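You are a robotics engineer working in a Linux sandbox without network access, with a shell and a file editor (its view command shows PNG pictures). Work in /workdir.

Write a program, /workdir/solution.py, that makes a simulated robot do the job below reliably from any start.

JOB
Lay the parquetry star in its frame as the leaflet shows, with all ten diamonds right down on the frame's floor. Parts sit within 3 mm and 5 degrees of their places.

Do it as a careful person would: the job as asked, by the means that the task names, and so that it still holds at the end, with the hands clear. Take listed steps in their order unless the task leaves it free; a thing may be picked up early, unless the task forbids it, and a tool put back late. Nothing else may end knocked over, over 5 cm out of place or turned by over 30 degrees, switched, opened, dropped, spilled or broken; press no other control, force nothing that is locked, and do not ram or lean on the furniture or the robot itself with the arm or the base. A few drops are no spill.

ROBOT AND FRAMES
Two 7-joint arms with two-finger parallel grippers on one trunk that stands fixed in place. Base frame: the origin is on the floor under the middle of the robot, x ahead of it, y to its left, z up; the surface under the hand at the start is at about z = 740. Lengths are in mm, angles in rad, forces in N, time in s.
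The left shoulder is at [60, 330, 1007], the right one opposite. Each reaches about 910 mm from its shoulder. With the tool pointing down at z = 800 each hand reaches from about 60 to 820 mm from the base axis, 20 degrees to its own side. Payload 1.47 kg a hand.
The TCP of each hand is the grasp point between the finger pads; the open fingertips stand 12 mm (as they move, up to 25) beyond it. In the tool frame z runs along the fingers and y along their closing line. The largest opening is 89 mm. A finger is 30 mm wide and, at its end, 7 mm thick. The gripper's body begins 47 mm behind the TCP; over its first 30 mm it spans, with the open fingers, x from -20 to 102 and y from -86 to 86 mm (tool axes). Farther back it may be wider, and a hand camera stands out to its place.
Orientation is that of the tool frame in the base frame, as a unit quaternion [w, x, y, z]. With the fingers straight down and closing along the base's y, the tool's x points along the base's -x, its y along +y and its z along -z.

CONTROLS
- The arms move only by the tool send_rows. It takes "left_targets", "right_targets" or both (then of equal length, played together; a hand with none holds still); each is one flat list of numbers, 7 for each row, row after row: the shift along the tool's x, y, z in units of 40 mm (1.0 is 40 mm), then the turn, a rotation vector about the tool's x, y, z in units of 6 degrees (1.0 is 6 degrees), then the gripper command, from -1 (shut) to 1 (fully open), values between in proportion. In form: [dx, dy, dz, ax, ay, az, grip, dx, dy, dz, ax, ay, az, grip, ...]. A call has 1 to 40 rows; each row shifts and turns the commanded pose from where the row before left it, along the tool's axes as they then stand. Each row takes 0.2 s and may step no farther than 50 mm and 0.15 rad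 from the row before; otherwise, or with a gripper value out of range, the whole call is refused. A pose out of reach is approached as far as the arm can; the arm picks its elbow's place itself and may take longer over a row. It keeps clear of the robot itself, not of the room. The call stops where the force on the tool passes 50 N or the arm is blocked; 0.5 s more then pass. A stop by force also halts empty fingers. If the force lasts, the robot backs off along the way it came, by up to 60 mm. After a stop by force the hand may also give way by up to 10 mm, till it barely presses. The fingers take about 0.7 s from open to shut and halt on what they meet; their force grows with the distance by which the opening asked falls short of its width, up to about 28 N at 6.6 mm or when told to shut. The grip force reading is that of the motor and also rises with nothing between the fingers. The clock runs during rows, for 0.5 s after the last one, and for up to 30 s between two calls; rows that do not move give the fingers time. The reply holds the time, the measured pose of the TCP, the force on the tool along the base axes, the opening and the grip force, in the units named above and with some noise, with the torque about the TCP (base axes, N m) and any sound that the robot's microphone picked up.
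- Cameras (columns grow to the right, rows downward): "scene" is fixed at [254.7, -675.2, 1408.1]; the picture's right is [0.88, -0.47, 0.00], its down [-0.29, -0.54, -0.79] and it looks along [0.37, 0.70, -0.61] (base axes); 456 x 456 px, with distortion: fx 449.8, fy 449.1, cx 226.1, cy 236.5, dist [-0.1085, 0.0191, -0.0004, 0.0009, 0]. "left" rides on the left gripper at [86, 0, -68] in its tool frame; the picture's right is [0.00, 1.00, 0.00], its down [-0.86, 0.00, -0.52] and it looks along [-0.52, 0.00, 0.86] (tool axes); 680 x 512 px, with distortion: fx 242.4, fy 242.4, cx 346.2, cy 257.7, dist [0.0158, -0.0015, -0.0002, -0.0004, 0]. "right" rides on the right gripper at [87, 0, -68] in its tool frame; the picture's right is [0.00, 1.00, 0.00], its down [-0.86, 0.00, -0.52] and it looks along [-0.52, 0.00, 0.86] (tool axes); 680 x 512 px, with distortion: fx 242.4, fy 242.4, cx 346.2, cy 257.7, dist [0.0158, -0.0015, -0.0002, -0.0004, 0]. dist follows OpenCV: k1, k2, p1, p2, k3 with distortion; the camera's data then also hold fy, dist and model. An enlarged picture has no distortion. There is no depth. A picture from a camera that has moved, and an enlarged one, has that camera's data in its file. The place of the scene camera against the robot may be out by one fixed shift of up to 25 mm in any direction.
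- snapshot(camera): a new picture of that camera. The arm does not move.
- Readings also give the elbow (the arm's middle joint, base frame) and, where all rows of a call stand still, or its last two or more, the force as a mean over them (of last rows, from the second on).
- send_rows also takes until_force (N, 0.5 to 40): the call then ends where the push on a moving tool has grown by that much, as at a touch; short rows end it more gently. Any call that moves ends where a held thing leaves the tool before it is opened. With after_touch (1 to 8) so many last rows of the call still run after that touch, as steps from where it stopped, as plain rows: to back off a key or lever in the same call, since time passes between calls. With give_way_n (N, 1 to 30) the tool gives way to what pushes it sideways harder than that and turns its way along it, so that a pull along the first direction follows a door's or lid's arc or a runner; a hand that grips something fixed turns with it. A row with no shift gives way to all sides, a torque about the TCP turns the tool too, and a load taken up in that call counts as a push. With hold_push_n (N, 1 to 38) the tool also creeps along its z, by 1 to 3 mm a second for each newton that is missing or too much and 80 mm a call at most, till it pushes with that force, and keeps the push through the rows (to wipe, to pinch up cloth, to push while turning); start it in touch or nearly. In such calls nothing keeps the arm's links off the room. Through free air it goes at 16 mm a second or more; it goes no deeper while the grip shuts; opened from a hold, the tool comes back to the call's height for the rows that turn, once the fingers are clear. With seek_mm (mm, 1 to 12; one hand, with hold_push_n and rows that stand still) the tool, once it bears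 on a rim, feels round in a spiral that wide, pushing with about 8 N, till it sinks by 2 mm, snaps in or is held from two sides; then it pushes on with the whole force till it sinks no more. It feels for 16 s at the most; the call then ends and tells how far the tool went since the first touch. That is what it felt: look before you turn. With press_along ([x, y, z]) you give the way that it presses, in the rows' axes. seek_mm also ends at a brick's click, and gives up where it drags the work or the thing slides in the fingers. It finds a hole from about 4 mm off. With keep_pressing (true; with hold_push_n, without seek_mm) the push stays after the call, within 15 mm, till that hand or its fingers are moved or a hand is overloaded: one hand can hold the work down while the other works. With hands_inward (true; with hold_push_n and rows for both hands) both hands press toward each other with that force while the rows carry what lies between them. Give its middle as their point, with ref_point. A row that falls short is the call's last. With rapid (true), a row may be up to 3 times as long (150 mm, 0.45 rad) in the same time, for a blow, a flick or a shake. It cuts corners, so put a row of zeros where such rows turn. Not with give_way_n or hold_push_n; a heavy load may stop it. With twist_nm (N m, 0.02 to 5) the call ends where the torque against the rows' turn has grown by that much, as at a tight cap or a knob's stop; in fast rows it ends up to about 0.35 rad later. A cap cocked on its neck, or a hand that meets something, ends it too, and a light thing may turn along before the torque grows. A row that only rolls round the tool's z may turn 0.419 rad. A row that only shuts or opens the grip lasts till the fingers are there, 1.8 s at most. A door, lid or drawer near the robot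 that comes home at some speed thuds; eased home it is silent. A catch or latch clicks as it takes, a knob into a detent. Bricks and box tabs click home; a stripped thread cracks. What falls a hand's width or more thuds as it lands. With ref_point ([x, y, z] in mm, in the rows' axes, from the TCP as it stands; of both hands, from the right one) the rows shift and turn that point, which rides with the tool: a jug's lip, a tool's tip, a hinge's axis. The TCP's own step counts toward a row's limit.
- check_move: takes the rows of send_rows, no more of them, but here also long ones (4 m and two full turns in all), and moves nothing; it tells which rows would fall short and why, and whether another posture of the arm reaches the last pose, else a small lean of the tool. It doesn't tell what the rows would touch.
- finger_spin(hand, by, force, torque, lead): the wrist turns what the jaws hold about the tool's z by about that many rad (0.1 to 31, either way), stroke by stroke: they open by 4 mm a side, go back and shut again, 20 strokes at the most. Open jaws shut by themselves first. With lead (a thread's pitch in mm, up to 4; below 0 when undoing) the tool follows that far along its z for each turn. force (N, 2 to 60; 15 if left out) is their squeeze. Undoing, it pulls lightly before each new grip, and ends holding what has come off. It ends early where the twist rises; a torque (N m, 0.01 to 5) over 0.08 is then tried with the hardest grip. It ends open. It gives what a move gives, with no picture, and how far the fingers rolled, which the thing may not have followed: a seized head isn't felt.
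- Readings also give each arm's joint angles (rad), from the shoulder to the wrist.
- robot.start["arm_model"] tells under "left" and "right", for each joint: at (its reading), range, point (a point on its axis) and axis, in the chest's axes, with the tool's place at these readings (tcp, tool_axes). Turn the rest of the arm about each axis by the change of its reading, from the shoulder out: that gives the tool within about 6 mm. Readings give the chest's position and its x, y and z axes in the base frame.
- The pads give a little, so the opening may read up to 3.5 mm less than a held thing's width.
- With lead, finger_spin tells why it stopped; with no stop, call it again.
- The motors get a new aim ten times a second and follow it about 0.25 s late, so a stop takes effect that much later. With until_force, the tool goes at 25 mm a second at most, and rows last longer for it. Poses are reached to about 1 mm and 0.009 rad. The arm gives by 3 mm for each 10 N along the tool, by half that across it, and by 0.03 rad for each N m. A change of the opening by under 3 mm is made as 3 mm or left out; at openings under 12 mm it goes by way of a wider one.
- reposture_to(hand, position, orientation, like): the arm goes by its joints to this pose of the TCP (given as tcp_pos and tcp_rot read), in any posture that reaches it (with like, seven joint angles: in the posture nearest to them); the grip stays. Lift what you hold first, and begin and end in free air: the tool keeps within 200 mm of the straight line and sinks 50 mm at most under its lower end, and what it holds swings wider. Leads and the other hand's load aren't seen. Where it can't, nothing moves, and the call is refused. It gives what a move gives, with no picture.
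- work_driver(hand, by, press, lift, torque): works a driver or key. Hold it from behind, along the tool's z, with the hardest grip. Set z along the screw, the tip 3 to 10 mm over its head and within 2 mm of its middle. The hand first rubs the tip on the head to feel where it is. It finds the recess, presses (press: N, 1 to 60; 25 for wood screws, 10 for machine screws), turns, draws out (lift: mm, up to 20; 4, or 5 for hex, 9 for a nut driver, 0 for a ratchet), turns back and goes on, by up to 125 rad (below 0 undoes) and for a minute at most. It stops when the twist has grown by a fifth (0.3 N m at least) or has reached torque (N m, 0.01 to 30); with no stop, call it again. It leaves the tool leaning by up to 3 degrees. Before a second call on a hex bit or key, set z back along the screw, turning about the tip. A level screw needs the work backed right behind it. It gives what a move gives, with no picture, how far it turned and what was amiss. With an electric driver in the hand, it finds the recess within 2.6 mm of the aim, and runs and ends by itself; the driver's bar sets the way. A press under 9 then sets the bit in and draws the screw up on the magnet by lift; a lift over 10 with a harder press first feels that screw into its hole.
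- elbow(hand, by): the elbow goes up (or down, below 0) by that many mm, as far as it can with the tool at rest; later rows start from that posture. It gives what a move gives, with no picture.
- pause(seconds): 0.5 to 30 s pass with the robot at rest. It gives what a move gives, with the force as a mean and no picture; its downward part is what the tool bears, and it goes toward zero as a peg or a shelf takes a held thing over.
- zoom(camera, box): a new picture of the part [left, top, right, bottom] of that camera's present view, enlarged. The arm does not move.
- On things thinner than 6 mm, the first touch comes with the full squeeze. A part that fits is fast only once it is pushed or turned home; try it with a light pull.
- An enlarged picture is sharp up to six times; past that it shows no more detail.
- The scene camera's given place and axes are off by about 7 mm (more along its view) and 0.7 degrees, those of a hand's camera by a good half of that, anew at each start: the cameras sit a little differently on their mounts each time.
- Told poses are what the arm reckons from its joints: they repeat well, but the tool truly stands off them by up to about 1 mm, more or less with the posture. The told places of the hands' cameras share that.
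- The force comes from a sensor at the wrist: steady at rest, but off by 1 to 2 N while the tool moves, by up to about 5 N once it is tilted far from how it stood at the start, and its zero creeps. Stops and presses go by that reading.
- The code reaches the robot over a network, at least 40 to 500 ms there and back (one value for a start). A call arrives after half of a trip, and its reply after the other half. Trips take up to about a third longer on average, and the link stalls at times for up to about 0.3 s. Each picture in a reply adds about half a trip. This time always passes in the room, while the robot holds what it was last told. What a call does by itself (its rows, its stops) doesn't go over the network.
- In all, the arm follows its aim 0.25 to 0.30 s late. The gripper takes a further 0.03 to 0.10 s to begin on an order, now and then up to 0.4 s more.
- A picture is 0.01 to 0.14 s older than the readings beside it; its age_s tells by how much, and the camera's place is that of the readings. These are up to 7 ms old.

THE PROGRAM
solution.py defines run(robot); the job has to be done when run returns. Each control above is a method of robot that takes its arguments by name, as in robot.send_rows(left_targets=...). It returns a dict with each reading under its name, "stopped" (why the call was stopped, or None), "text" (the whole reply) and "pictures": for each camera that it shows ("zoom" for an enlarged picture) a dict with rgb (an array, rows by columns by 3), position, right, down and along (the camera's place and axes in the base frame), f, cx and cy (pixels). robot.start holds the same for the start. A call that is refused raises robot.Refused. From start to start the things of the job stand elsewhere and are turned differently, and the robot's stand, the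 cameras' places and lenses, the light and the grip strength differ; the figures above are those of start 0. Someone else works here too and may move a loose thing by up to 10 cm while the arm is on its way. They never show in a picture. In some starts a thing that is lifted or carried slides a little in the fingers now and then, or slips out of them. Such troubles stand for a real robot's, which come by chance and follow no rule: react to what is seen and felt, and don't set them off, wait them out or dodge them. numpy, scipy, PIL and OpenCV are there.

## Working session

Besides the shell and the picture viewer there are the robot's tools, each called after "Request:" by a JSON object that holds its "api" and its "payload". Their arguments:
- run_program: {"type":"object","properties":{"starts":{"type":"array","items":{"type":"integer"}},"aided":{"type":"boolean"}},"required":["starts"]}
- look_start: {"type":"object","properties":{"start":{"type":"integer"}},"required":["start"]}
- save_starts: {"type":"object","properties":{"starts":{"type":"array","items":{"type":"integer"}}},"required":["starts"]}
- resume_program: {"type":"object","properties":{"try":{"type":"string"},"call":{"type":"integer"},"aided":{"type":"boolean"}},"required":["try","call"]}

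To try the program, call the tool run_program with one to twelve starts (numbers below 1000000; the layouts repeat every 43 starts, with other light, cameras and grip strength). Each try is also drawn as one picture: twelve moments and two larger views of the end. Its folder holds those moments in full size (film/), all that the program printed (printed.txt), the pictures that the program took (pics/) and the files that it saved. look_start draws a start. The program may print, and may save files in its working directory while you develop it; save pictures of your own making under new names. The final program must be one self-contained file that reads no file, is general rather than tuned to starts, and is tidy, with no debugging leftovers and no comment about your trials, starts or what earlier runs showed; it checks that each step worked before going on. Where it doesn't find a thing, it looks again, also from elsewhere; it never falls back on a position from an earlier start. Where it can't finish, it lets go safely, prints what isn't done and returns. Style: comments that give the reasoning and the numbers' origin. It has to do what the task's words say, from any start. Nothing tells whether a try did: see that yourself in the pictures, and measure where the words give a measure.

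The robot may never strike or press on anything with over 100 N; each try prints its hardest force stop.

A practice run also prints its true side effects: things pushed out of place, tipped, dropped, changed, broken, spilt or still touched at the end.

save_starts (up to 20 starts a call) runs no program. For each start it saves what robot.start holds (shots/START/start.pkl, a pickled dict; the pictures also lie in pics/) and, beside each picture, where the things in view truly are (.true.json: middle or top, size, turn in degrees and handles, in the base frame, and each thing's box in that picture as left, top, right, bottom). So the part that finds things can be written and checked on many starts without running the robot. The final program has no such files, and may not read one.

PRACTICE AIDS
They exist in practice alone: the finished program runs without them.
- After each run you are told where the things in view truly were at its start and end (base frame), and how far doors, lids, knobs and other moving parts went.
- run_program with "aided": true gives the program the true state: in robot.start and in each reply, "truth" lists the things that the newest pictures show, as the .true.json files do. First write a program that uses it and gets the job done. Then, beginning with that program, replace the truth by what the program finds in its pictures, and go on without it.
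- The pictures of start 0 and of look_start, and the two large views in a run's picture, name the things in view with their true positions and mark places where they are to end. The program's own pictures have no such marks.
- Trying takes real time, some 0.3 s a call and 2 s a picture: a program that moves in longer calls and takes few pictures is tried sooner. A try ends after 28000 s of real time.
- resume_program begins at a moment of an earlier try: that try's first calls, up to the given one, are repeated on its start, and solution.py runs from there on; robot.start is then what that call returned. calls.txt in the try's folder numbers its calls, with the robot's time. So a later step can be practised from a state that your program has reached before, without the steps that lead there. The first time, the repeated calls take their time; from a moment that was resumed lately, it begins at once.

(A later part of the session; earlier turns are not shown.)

Request:
{"api": "run_program", "payload": {"starts": [6986,3834,8324,4532,6775,1356,8563,2204,6347,8499]}}

```text
start 6986: the program ran to its end; ended at 552 s after 310 calls; force stops 0; side effects: none; picture: runs/038_start6986/film.png
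truly, at the start (base frame, mm): broad diamond middle [485.0, 119.0, 750.0], turned -79.0 degrees; broad diamond middle [641.0, 274.0, 750.0], turned -103.0 degrees; broad diamond middle [641.0, 176.0, 750.0], turned -102.0 degrees; broad diamond middle [761.0, 128.0, 750.0], turned -96.0 degrees; broad diamond middle [751.0, 233.0, 750.0], turned -57.0 degrees; slim diamond middle [550.0, -239.0, 750.0], turned -83.0 degrees; slim diamond middle [529.0, -360.0, 750.0], turned -71.0 degrees; slim diamond middle [646.0, -318.0, 750.0], turned -85.0 degrees; slim diamond middle [759.0, -261.0, 750.0], turned -85.0 degrees; slim diamond middle [733.0, -375.0, 750.0], turned -99.0 degrees; drawer front middle [585.0, -465.0, 808.0], turned 0.0 degrees; lower drawer side middle [620.0, -680.0, 755.0], turned -90.0 degrees; divider middle [645.0, -465.0, 800.0], turned 0.0 degrees; brass finial middle [538.0, 490.0, 895.0], turned -180.0 degrees
truly, at the end (base frame, mm): broad diamond middle [675.0, -49.0, 761.0], turned -90.0 degrees; broad diamond middle [647.0, -11.0, 761.0], turned -18.0 degrees; broad diamond middle [603.0, -27.0, 761.0], turned -126.0 degrees; broad diamond middle [602.0, -74.0, 761.0], turned -54.0 degrees; broad diamond middle [647.0, -88.0, 761.0], turned -162.0 degrees; slim diamond middle [688.0, -12.0, 761.0], turned -144.0 degrees; slim diamond middle [615.0, -112.0, 761.0], turned -108.0 degrees; slim diamond middle [615.0, 13.0, 761.0], turned -72.0 degrees; slim diamond middle [570.0, -49.0, 761.0], turned -180.0 degrees; slim diamond middle [688.0, -88.0, 761.0], turned 145.0 degrees; brass finial middle [538.0, 490.0, 895.0], turned -180.0 degrees; spindle middle [584.0, 490.0, 816.0], turned -180.0 degrees; drawer front middle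 [585.0, -465.0, 808.0], turned 0.0 degrees; top rail middle [650.0, 490.0, 868.0], turned 180.0 degrees; spindle middle [628.0, 490.0, 816.0], turned 180.0 degrees; divider middle [645.0, -465.0, 800.0], turned 0.0 degrees
The star is laid.

start 3834: the program ran to its end; ended at 530 s after 313 calls; force stops 0; side effects: none; picture: runs/038_start3834/film.png
truly, at the start (base frame, mm): broad diamond middle [558.0, 127.0, 750.0], turned -78.0 degrees; broad diamond middle [569.0, 245.0, 750.0], turned -104.0 degrees; broad diamond middle [663.0, 154.0, 750.0], turned -81.0 degrees; broad diamond middle [770.0, 130.0, 750.0], turned -99.0 degrees; broad diamond middle [720.0, 255.0, 750.0], turned -99.0 degrees; slim diamond middle [571.0, -216.0, 750.0], turned -69.0 degrees; slim diamond middle [516.0, -327.0, 750.0], turned 168.0 degrees; slim diamond middle [633.0, -291.0, 750.0], turned -89.0 degrees; slim diamond middle [705.0, -222.0, 750.0], turned -108.0 degrees; slim diamond middle [749.0, -368.0, 750.0], turned 54.0 degrees; brass finial middle [538.0, 490.0, 895.0], turned -180.0 degrees; spindle middle [584.0, 490.0, 816.0], turned -180.0 degrees; ten-sided frame middle [635.0, -50.0, 752.0], turned -90.0 degrees; top rail middle [650.0, 490.0, 868.0], turned 180.0 degrees; spindle middle [628.0, 490.0, 816.0], turned 180.0 degrees; drawer front middle [585.0, -465.0, 808.0], turned 0.0 degrees
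truly, at the end (base frame, mm): broad diamond middle [675.0, -50.0, 761.0], turned -90.0 degrees; broad diamond middle [603.0, -26.0, 761.0], turned -126.0 degrees; broad diamond middle [648.0, -12.0, 761.0], turned -18.0 degrees; broad diamond middle [647.0, -88.0, 761.0], turned -162.0 degrees; broad diamond middle [603.0, -74.0, 761.0], turned -54.0 degrees; slim diamond middle [615.0, 12.0, 761.0], turned -72.0 degrees; slim diamond middle [571.0, -49.0, 761.0], turned -180.0 degrees; slim diamond middle [615.0, -112.0, 761.0], turned -108.0 degrees; slim diamond middle [689.0, -13.0, 761.0], turned -144.0 degrees; slim diamond middle [688.0, -89.0, 761.0], turned -35.0 degrees; brass finial middle [538.0, 490.0, 895.0], turned -180.0 degrees; spindle middle [584.0, 490.0, 816.0], turned -180.0 degrees; drawer front middle [585.0, -465.0, 808.0], turned 0.0 degrees; top rail middle [650.0, 490.0, 868.0], turned 180.0 degrees; spindle middle [628.0, 490.0, 816.0], turned 180.0 degrees; divider middle [645.0, -465.0, 800.0], turned 0.0 degrees
The star is laid.

start 8324: the program ran to its end; ended at 568 s after 305 calls; force stops 0; side effects: none; picture: runs/038_start8324/film.png
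truly, at the start (base frame, mm): broad diamond middle [512.0, 183.0, 750.0], turned -95.0 degrees; broad diamond middle [417.0, 273.0, 750.0], turned -104.0 degrees; broad diamond middle [620.0, 211.0, 750.0], turned -88.0 degrees; broad diamond middle [724.0, 187.0, 750.0], turned -98.0 degrees; broad diamond middle [711.0, 313.0, 750.0], turned -73.0 degrees; slim diamond middle [435.0, -175.0, 750.0], turned -53.0 degrees; slim diamond middle [601.0, -325.0, 750.0], turned -113.0 degrees; slim diamond middle [590.0, -226.0, 750.0], turned -85.0 degrees; slim diamond middle [703.0, -158.0, 750.0], turned -87.0 degrees; slim diamond middle [714.0, -235.0, 750.0], turned -89.0 degrees; lower drawer side middle [570.0, -630.0, 755.0], turned -90.0 degrees; drawer front middle [535.0, -415.0, 808.0], turned 0.0 degrees; divider middle [595.0, -415.0, 800.0], turned 0.0 degrees; ten-sided frame middle [585.0, 0.0, 752.0], turned -90.0 degrees; brass finial middle [488.0, 540.0, 895.0], turned -180.0 degrees; divider middle [645.0, -415.0, 800.0], turned 0.0 degrees
truly, at the end (base frame, mm): broad diamond middle [626.0, 0.0, 761.0], turned -90.0 degrees; broad diamond middle [553.0, 24.0, 761.0], turned -126.0 degrees; broad diamond middle [598.0, 38.0, 761.0], turned -18.0 degrees; broad diamond middle [598.0, -38.0, 761.0], turned 18.0 degrees; broad diamond middle [553.0, -24.0, 761.0], turned -54.0 degrees; slim diamond middle [639.0, 38.0, 761.0], turned 36.0 degrees; slim diamond middle [639.0, -38.0, 761.0], turned -36.0 degrees; slim diamond middle [520.0, 0.0, 761.0], turned 0.0 degrees; slim diamond middle [566.0, 62.0, 761.0], turned -72.0 degrees; slim diamond middle [565.0, -62.0, 761.0], turned -108.0 degrees; brass finial middle [488.0, 540.0, 895.0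], turned -180.0 degrees; drawer front middle [535.0, -415.0, 808.0], turned 0.0 degrees; spindle middle [534.0, 540.0, 816.0], turned -180.0 degrees; divider middle [595.0, -415.0, 800.0], turned 0.0 degrees; top rail middle [600.0, 540.0, 868.0], turned 180.0 degrees; spindle middle [578.0, 540.0, 816.0], turned 180.0 degrees
The star is laid.

start 4532: the program ran to its end; ended at 543 s after 330 calls; force stops 0; side effects: none; picture: runs/038_start4532/film.png
truly, at the start (base frame, mm): broad diamond middle [520.0, 181.0, 750.0], turned -87.0 degrees; broad diamond middle [440.0, 291.0, 750.0], turned -70.0 degrees; broad diamond middle [576.0, 280.0, 750.0], turned -86.0 degrees; broad diamond middle [716.0, 178.0, 750.0], turned -94.0 degrees; broad diamond middle [688.0, 285.0, 750.0], turned -107.0 degrees; slim diamond middle [524.0, -163.0, 750.0], turned -85.0 degrees; slim diamond middle [445.0, -248.0, 750.0], turned -122.0 degrees; slim diamond middle [617.0, -268.0, 750.0], turned -88.0 degrees; slim diamond middle [715.0, -183.0, 750.0], turned -105.0 degrees; slim diamond middle [715.0, -293.0, 750.0], turned 27.0 degrees; brass finial middle [488.0, 540.0, 895.0], turned -180.0 degrees; ten-sided frame middle [585.0, 0.0, 752.0], turned -90.0 degrees; drawer front middle [535.0, -415.0, 808.0], turned 0.0 degrees; top rail middle [600.0, 540.0, 868.0], turned 180.0 degrees; spindle middle [534.0, 540.0, 816.0], turned -180.0 degrees; divider middle [595.0, -415.0, 800.0], turned 0.0 degrees
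truly, at the end (base frame, mm): broad diamond middle [625.0, 1.0, 761.0], turned -90.0 degrees; broad diamond middle [597.0, 39.0, 761.0], turned -18.0 degrees; broad diamond middle [553.0, -24.0, 761.0], turned -54.0 degrees; broad diamond middle [597.0, -38.0, 761.0], turned 18.0 degrees; broad diamond middle [553.0, 24.0, 761.0], turned -126.0 degrees; slim diamond middle [566.0, 62.0, 761.0], turned -72.0 degrees; slim diamond middle [639.0, 38.0, 761.0], turned -144.0 degrees; slim diamond middle [520.0, 0.0, 761.0], turned 0.0 degrees; slim diamond middle [566.0, -62.0, 761.0], turned -108.0 degrees; slim diamond middle [638.0, -38.0, 761.0], turned -36.0 degrees; brass finial middle [488.0, 540.0, 895.0], turned -180.0 degrees; drawer front middle [535.0, -415.0, 808.0], turned 0.0 degrees; spindle middle [534.0, 540.0, 816.0], turned -180.0 degrees; divider middle [595.0, -415.0, 800.0], turned 0.0 degrees; top rail middle [600.0, 540.0, 868.0], turned 180.0 degrees; spindle middle [578.0, 540.0, 816.0], turned 180.0 degrees
Trying again: the diamond slipped out of the fingers
Trying again: the diamond slipped out of the fingers
Trying again: the diamond slipped out of the fingers
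The star is laid.

start 6775: the program ran to its end; ended at 548 s after 325 calls; force stops 0; side effects: none; picture: runs/038_start6775/film.png
truly, at the start (base frame, mm): broad diamond middle [500.0, 186.0, 750.0], turned -75.0 degrees; broad diamond middle [500.0, 311.0, 750.0], turned -116.0 degrees; broad diamond middle [611.0, 197.0, 750.0], turned -88.0 degrees; broad diamond middle [720.0, 177.0, 750.0], turned -104.0 degrees; broad diamond middle [618.0, 330.0, 750.0], turned -84.0 degrees; slim diamond middle [457.0, -201.0, 750.0], turned -77.0 degrees; slim diamond middle [440.0, -292.0, 750.0], turned -130.0 degrees; slim diamond middle [597.0, -167.0, 750.0], turned -73.0 degrees; slim diamond middle [603.0, -262.0, 750.0], turned -113.0 degrees; slim diamond middle [718.0, -316.0, 750.0], turned 62.0 degrees; drawer front middle [535.0, -415.0, 808.0], turned 0.0 degrees; ten-sided frame middle [585.0, 0.0, 752.0], turned -90.0 degrees; divider middle [595.0, -415.0, 800.0], turned 0.0 degrees; brass finial middle [488.0, 540.0, 895.0], turned -180.0 degrees; divider middle [645.0, -415.0, 800.0], turned 0.0 degrees; slotted block middle [620.0, -415.0, 755.0], turned 0.0 degrees
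truly, at the end (base frame, mm): broad diamond middle [598.0, 38.0, 761.0], turned -18.0 degrees; broad diamond middle [553.0, -23.0, 761.0], turned 126.0 degrees; broad diamond middle [626.0, 0.0, 761.0], turned -90.0 degrees; broad diamond middle [597.0, -38.0, 761.0], turned 18.0 degrees; broad diamond middle [553.0, 24.0, 761.0], turned -126.0 degrees; slim diamond middle [639.0, 38.0, 761.0], turned -144.0 degrees; slim diamond middle [521.0, 0.0, 761.0], turned 180.0 degrees; slim diamond middle [566.0, 62.0, 761.0], turned -72.0 degrees; slim diamond middle [565.0, -62.0, 761.0], turned -108.0 degrees; slim diamond middle [638.0, -38.0, 761.0], turned 144.0 degrees; brass finial middle [488.0, 540.0, 895.0], turned -180.0 degrees; drawer front middle [535.0, -415.0, 808.0], turned 0.0 degrees; spindle middle [534.0, 540.0, 816.0], turned -180.0 degrees; divider middle [595.0, -415.0, 800.0], turned 0.0 degrees; top rail middle [600.0, 540.0, 868.0], turned 180.0 degrees; spindle middle [578.0, 540.0, 816.0], turned 180.0 degrees
Trying again: the fingers did not close on the sides of the diamond
The star is laid.

start 1356: the program ran to its end; ended at 535 s after 297 calls; force stops 0; side effects: none; picture: runs/038_start1356/film.png
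truly, at the start (base frame, mm): broad diamond middle [508.0, 173.0, 750.0], turned -80.0 degrees; broad diamond middle [494.0, 260.0, 750.0], turned -83.0 degrees; broad diamond middle [617.0, 202.0, 750.0], turned -68.0 degrees; broad diamond middle [725.0, 169.0, 750.0], turned -106.0 degrees; broad diamond middle [639.0, 314.0, 750.0], turned -81.0 degrees; slim diamond middle [514.0, -170.0, 750.0], turned -74.0 degrees; slim diamond middle [411.0, -260.0, 750.0], turned -134.0 degrees; slim diamond middle [577.0, -253.0, 750.0], turned -98.0 degrees; slim diamond middle [654.0, -183.0, 750.0], turned -79.0 degrees; slim diamond middle [703.0, -257.0, 750.0], turned -110.0 degrees; ten-sided frame middle [585.0, 0.0, 752.0], turned -90.0 degrees; drawer front middle [535.0, -415.0, 808.0], turned 0.0 degrees; brass finial middle [488.0, 540.0, 895.0], turned -180.0 degrees; divider middle [595.0, -415.0, 800.0], turned 0.0 degrees; divider middle [645.0, -415.0, 800.0], turned 0.0 degrees; top rail middle [600.0, 540.0, 868.0], turned 180.0 degrees
truly, at the end (base frame, mm): broad diamond middle [626.0, 0.0, 761.0], turned -90.0 degrees; broad diamond middle [552.0, -24.0, 761.0], turned -54.0 degrees; broad diamond middle [598.0, 38.0, 761.0], turned -18.0 degrees; broad diamond middle [597.0, -38.0, 761.0], turned 18.0 degrees; broad diamond middle [552.0, 24.0, 761.0], turned -126.0 degrees; slim diamond middle [638.0, 39.0, 761.0], turned -144.0 degrees; slim diamond middle [565.0, -62.0, 761.0], turned -108.0 degrees; slim diamond middle [520.0, 0.0, 761.0], turned 0.0 degrees; slim diamond middle [565.0, 62.0, 761.0], turned -72.0 degrees; slim diamond middle [637.0, -39.0, 761.0], turned 144.0 degrees; brass finial middle [488.0, 540.0, 895.0],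 turned -180.0 degrees; drawer front middle [535.0, -415.0, 808.0], turned 0.0 degrees; spindle middle [534.0, 540.0, 816.0], turned -180.0 degrees; divider middle [595.0, -415.0, 800.0], turned 0.0 degrees; top rail middle [600.0, 540.0, 868.0], turned 180.0 degrees; spindle middle [578.0, 540.0, 816.0], turned 180.0 degrees
The star is laid.

start 8563: the program ran to its end; ended at 576 s after 330 calls; force stops 0; side effects: none; picture: runs/038_start8563/film.png
truly, at the start (base frame, mm): broad diamond middle [522.0, 244.0, 750.0], turned -92.0 degrees; broad diamond middle [525.0, 344.0, 750.0], turned -102.0 degrees; broad diamond middle [648.0, 330.0, 750.0], turned -64.0 degrees; broad diamond middle [715.0, 231.0, 750.0], turned -91.0 degrees; broad diamond middle [770.0, 341.0, 750.0], turned -92.0 degrees; slim diamond middle [563.0, -151.0, 750.0], turned -70.0 degrees; slim diamond middle [633.0, -257.0, 750.0], turned -115.0 degrees; slim diamond middle [738.0, -178.0, 750.0], turned -86.0 degrees; slim diamond middle [755.0, -99.0, 750.0], turned -74.0 degrees; slim diamond middle [770.0, -225.0, 750.0], turned -83.0 degrees; lower drawer side middle [620.0, -580.0, 755.0], turned -90.0 degrees; brass finial middle [538.0, 590.0, 895.0], turned -180.0 degrees; drawer front middle [585.0, -365.0, 808.0], turned 0.0 degrees; top rail middle [650.0, 590.0, 868.0], turned 180.0 degrees; spindle middle [584.0, 590.0, 816.0], turned -180.0 degrees; spindle middle [628.0, 590.0, 816.0], turned 180.0 degrees
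truly, at the end (base frame, mm): broad diamond middle [603.0, 28.0, 761.0], turned -54.0 degrees; broad diamond middle [603.0, 75.0, 761.0], turned -126.0 degrees; broad diamond middle [648.0, 88.0, 761.0], turned -18.0 degrees; broad diamond middle [676.0, 50.0, 761.0], turned -90.0 degrees; broad diamond middle [648.0, 12.0, 761.0], turned 18.0 degrees; slim diamond middle [688.0, 88.0, 761.0], turned -144.0 degrees; slim diamond middle [688.0, 12.0, 761.0], turned 144.0 degrees; slim diamond middle [616.0, 113.0, 761.0], turned -72.0 degrees; slim diamond middle [614.0, -12.0, 761.0], turned -108.0 degrees; slim diamond middle [570.0, 50.0, 761.0], turned 180.0 degrees; drawer front middle [585.0, -365.0, 808.0], turned 0.0 degrees; brass finial middle [538.0, 590.0, 895.0], turned -180.0 degrees; divider middle [645.0, -365.0, 800.0], turned 0.0 degrees; spindle middle [584.0, 590.0, 816.0], turned -180.0 degrees; divider middle [695.0, -365.0, 800.0], turned 0.0 degrees; top rail middle [650.0, 590.0, 868.0], turned 180.0 degrees
Trying again: the fingers did not close on the sides of the diamond
The star is laid.

start 2204: the program ran to its end; ended at 611 s after 343 calls; force stops 0; side effects: none; picture: runs/038_start2204/film.png
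truly, at the start (base frame, mm): broad diamond middle [527.0, 184.0, 750.0], turned -93.0 degrees; broad diamond middle [496.0, 271.0, 750.0], turned -109.0 degrees; broad diamond middle [662.0, 204.0, 750.0], turned -91.0 degrees; broad diamond middle [779.0, 180.0, 750.0], turned -103.0 degrees; broad diamond middle [658.0, 322.0, 750.0], turned -92.0 degrees; slim diamond middle [530.0, -186.0, 750.0], turned -83.0 degrees; slim diamond middle [654.0, -315.0, 750.0], turned -110.0 degrees; slim diamond middle [642.0, -249.0, 750.0], turned -87.0 degrees; slim diamond middle [656.0, -187.0, 750.0], turned -107.0 degrees; slim diamond middle [767.0, -287.0, 750.0], turned -86.0 degrees; brass finial middle [538.0, 540.0, 895.0], turned -180.0 degrees; spindle middle [584.0, 540.0, 816.0], turned -180.0 degrees; top rail middle [650.0, 540.0, 868.0], turned 180.0 degrees; spindle middle [628.0, 540.0, 816.0], turned 180.0 degrees; drawer front middle [585.0, -415.0, 808.0], turned 0.0 degrees; spindle middle [672.0, 540.0, 816.0], turned 180.0 degrees
truly, at the end (base frame, mm): broad diamond middle [675.0, 0.0, 761.0], turned -90.0 degrees; broad diamond middle [603.0, 24.0, 761.0], turned -126.0 degrees; broad diamond middle [602.0, -23.0, 761.0], turned -55.0 degrees; broad diamond middle [647.0, -38.0, 761.0], turned 17.0 degrees; broad diamond middle [648.0, 39.0, 761.0], turned -18.0 degrees; slim diamond middle [689.0, 38.0, 761.0], turned -144.0 degrees; slim diamond middle [688.0, -38.0, 761.0], turned 144.0 degrees; slim diamond middle [616.0, 62.0, 761.0], turned -72.0 degrees; slim diamond middle [570.0, 0.0, 761.0], turned -1.0 degrees; slim diamond middle [614.0, -61.0, 761.0], turned -108.0 degrees; brass finial middle [538.0, 540.0, 895.0], turned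 -180.0 degrees; drawer front middle [585.0, -415.0, 808.0], turned 0.0 degrees; spindle middle [584.0, 540.0, 816.0], turned -180.0 degrees; divider middle [645.0, -415.0, 800.0], turned 0.0 degrees; top rail middle [650.0, 540.0, 868.0], turned 180.0 degrees; spindle middle [628.0, 540.0, 816.0], turned 180.0 degrees
The star is laid.

start 6347: the program ran to its end; ended at 681 s after 335 calls; force stops 0; side effects: none; picture: runs/038_start6347/film.png
truly, at the start (base frame, mm): broad diamond middle [510.0, 183.0, 750.0], turned -82.0 degrees; broad diamond middle [461.0, 285.0, 750.0], turned -63.0 degrees; broad diamond middle [603.0, 265.0, 750.0], turned -84.0 degrees; broad diamond middle [698.0, 182.0, 750.0], turned -98.0 degrees; broad diamond middle [718.0, 274.0, 750.0], turned -92.0 degrees; slim diamond middle [495.0, -182.0, 750.0], turned -60.0 degrees; slim diamond middle [402.0, -266.0, 750.0], turned -98.0 degrees; slim diamond middle [568.0, -279.0, 750.0], turned -69.0 degrees; slim diamond middle [660.0, -195.0, 750.0], turned -114.0 degrees; slim diamond middle [698.0, -316.0, 750.0], turned -89.0 degrees; brass finial middle [488.0, 540.0, 895.0], turned -180.0 degrees; top rail middle [600.0, 540.0, 868.0], turned 180.0 degrees; spindle middle [534.0, 540.0, 816.0], turned -180.0 degrees; ten-sided frame middle [585.0, 0.0, 752.0], turned -90.0 degrees; spindle middle [578.0, 540.0, 816.0], turned 180.0 degrees; spindle middle [622.0, 540.0, 816.0], turned 180.0 degrees
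truly, at the end (base frame, mm): broad diamond middle [626.0, 1.0, 761.0], turned -90.0 degrees; broad diamond middle [598.0, 39.0, 761.0], turned -18.0 degrees; broad diamond middle [552.0, -24.0, 761.0], turned 126.0 degrees; broad diamond middle [552.0, 24.0, 761.0], turned -126.0 degrees; broad diamond middle [597.0, -38.0, 761.0], turned 18.0 degrees; slim diamond middle [639.0, 39.0, 761.0], turned 36.0 degrees; slim diamond middle [565.0, -62.0, 761.0], turned -108.0 degrees; slim diamond middle [565.0, 62.0, 761.0], turned -72.0 degrees; slim diamond middle [520.0, 0.0, 761.0], turned -180.0 degrees; slim diamond middle [638.0, -38.0, 761.0], turned 144.0 degrees; brass finial middle [488.0, 540.0, 895.0], turned -180.0 degrees; drawer front middle [535.0, -415.0, 808.0], turned 0.0 degrees; spindle middle [534.0, 540.0, 816.0], turned -180.0 degrees; divider middle [595.0, -415.0, 800.0], turned 0.0 degrees; top rail middle [600.0, 540.0, 868.0], turned 180.0 degrees; spindle middle [578.0, 540.0, 816.0], turned 180.0 degrees
Trying again: the diamond slipped out of the fingers
The star is laid.

start 8499: the program ran to its end; ended at 574 s after 323 calls; force stops 0; side effects: none; picture: runs/038_start8499/film.png
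truly, at the start (base frame, mm): broad diamond middle [506.0, 168.0, 750.0], turned -58.0 degrees; broad diamond middle [493.0, 294.0, 750.0], turned -129.0 degrees; broad diamond middle [657.0, 264.0, 750.0], turned -86.0 degrees; broad diamond middle [687.0, 184.0, 750.0], turned -94.0 degrees; broad diamond middle [770.0, 296.0, 750.0], turned -87.0 degrees; slim diamond middle [508.0, -184.0, 750.0], turned -106.0 degrees; slim diamond middle [531.0, -258.0, 750.0], turned -95.0 degrees; slim diamond middle [663.0, -263.0, 750.0], turned -82.0 degrees; slim diamond middle [763.0, -179.0, 750.0], turned -110.0 degrees; slim diamond middle [747.0, -324.0, 750.0], turned -82.0 degrees; drawer front middle [585.0, -415.0, 808.0], turned 0.0 degrees; divider middle [645.0, -415.0, 800.0], turned 0.0 degrees; divider middle [695.0, -415.0, 800.0], turned 0.0 degrees; drawer back middle [745.0, -415.0, 808.0], turned 0.0 degrees; slotted block middle [670.0, -415.0, 755.0], turned 0.0 degrees; brass finial middle [538.0, 540.0, 895.0], turned -180.0 degrees
truly, at the end (base frame, mm): broad diamond middle [676.0, 0.0, 761.0], turned -90.0 degrees; broad diamond middle [603.0, -23.0, 761.0], turned 126.0 degrees; broad diamond middle [648.0, 38.0, 761.0], turned -18.0 degrees; broad diamond middle [603.0, 24.0, 761.0], turned -126.0 degrees; broad diamond middle [647.0, -38.0, 761.0], turned 18.0 degrees; slim diamond middle [689.0, 38.0, 761.0], turned -144.0 degrees; slim diamond middle [570.0, 0.0, 761.0], turned 0.0 degrees; slim diamond middle [616.0, 63.0, 761.0], turned -72.0 degrees; slim diamond middle [615.0, -62.0, 761.0], turned -108.0 degrees; slim diamond middle [688.0, -39.0, 761.0], turned 144.0 degrees; brass finial middle [538.0, 540.0, 895.0],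 turned -180.0 degrees; drawer front middle [585.0, -415.0, 808.0], turned 0.0 degrees; spindle middle [584.0, 540.0, 816.0], turned -180.0 degrees; divider middle [645.0, -415.0, 800.0], turned 0.0 degrees; top rail middle [650.0, 540.0, 868.0], turned 180.0 degrees; spindle middle [628.0, 540.0, 816.0], turned 180.0 degrees
Trying again: the fingers met something on their way down
The star is laid.
```

```bash
cd /workdir && md5sum solution.py final_candidate.py && wc -l solution.py && ls runs | tail -20
```

```text
5daa836eabc5de8f9a0decc60eee95c7  solution.py
5daa836eabc5de8f9a0decc60eee95c7  final_candidate.py
1628 solution.py
036_start262150
036_start376951
036_start489
036_start85
036_start989230
036_start990181
037_start105
037_start128
037_start85
037_start94
038_start1356
038_start2204
038_start3834
038_start4532
038_start6347
038_start6775
038_start6986
038_start8324
038_start8499
038_start8563
```

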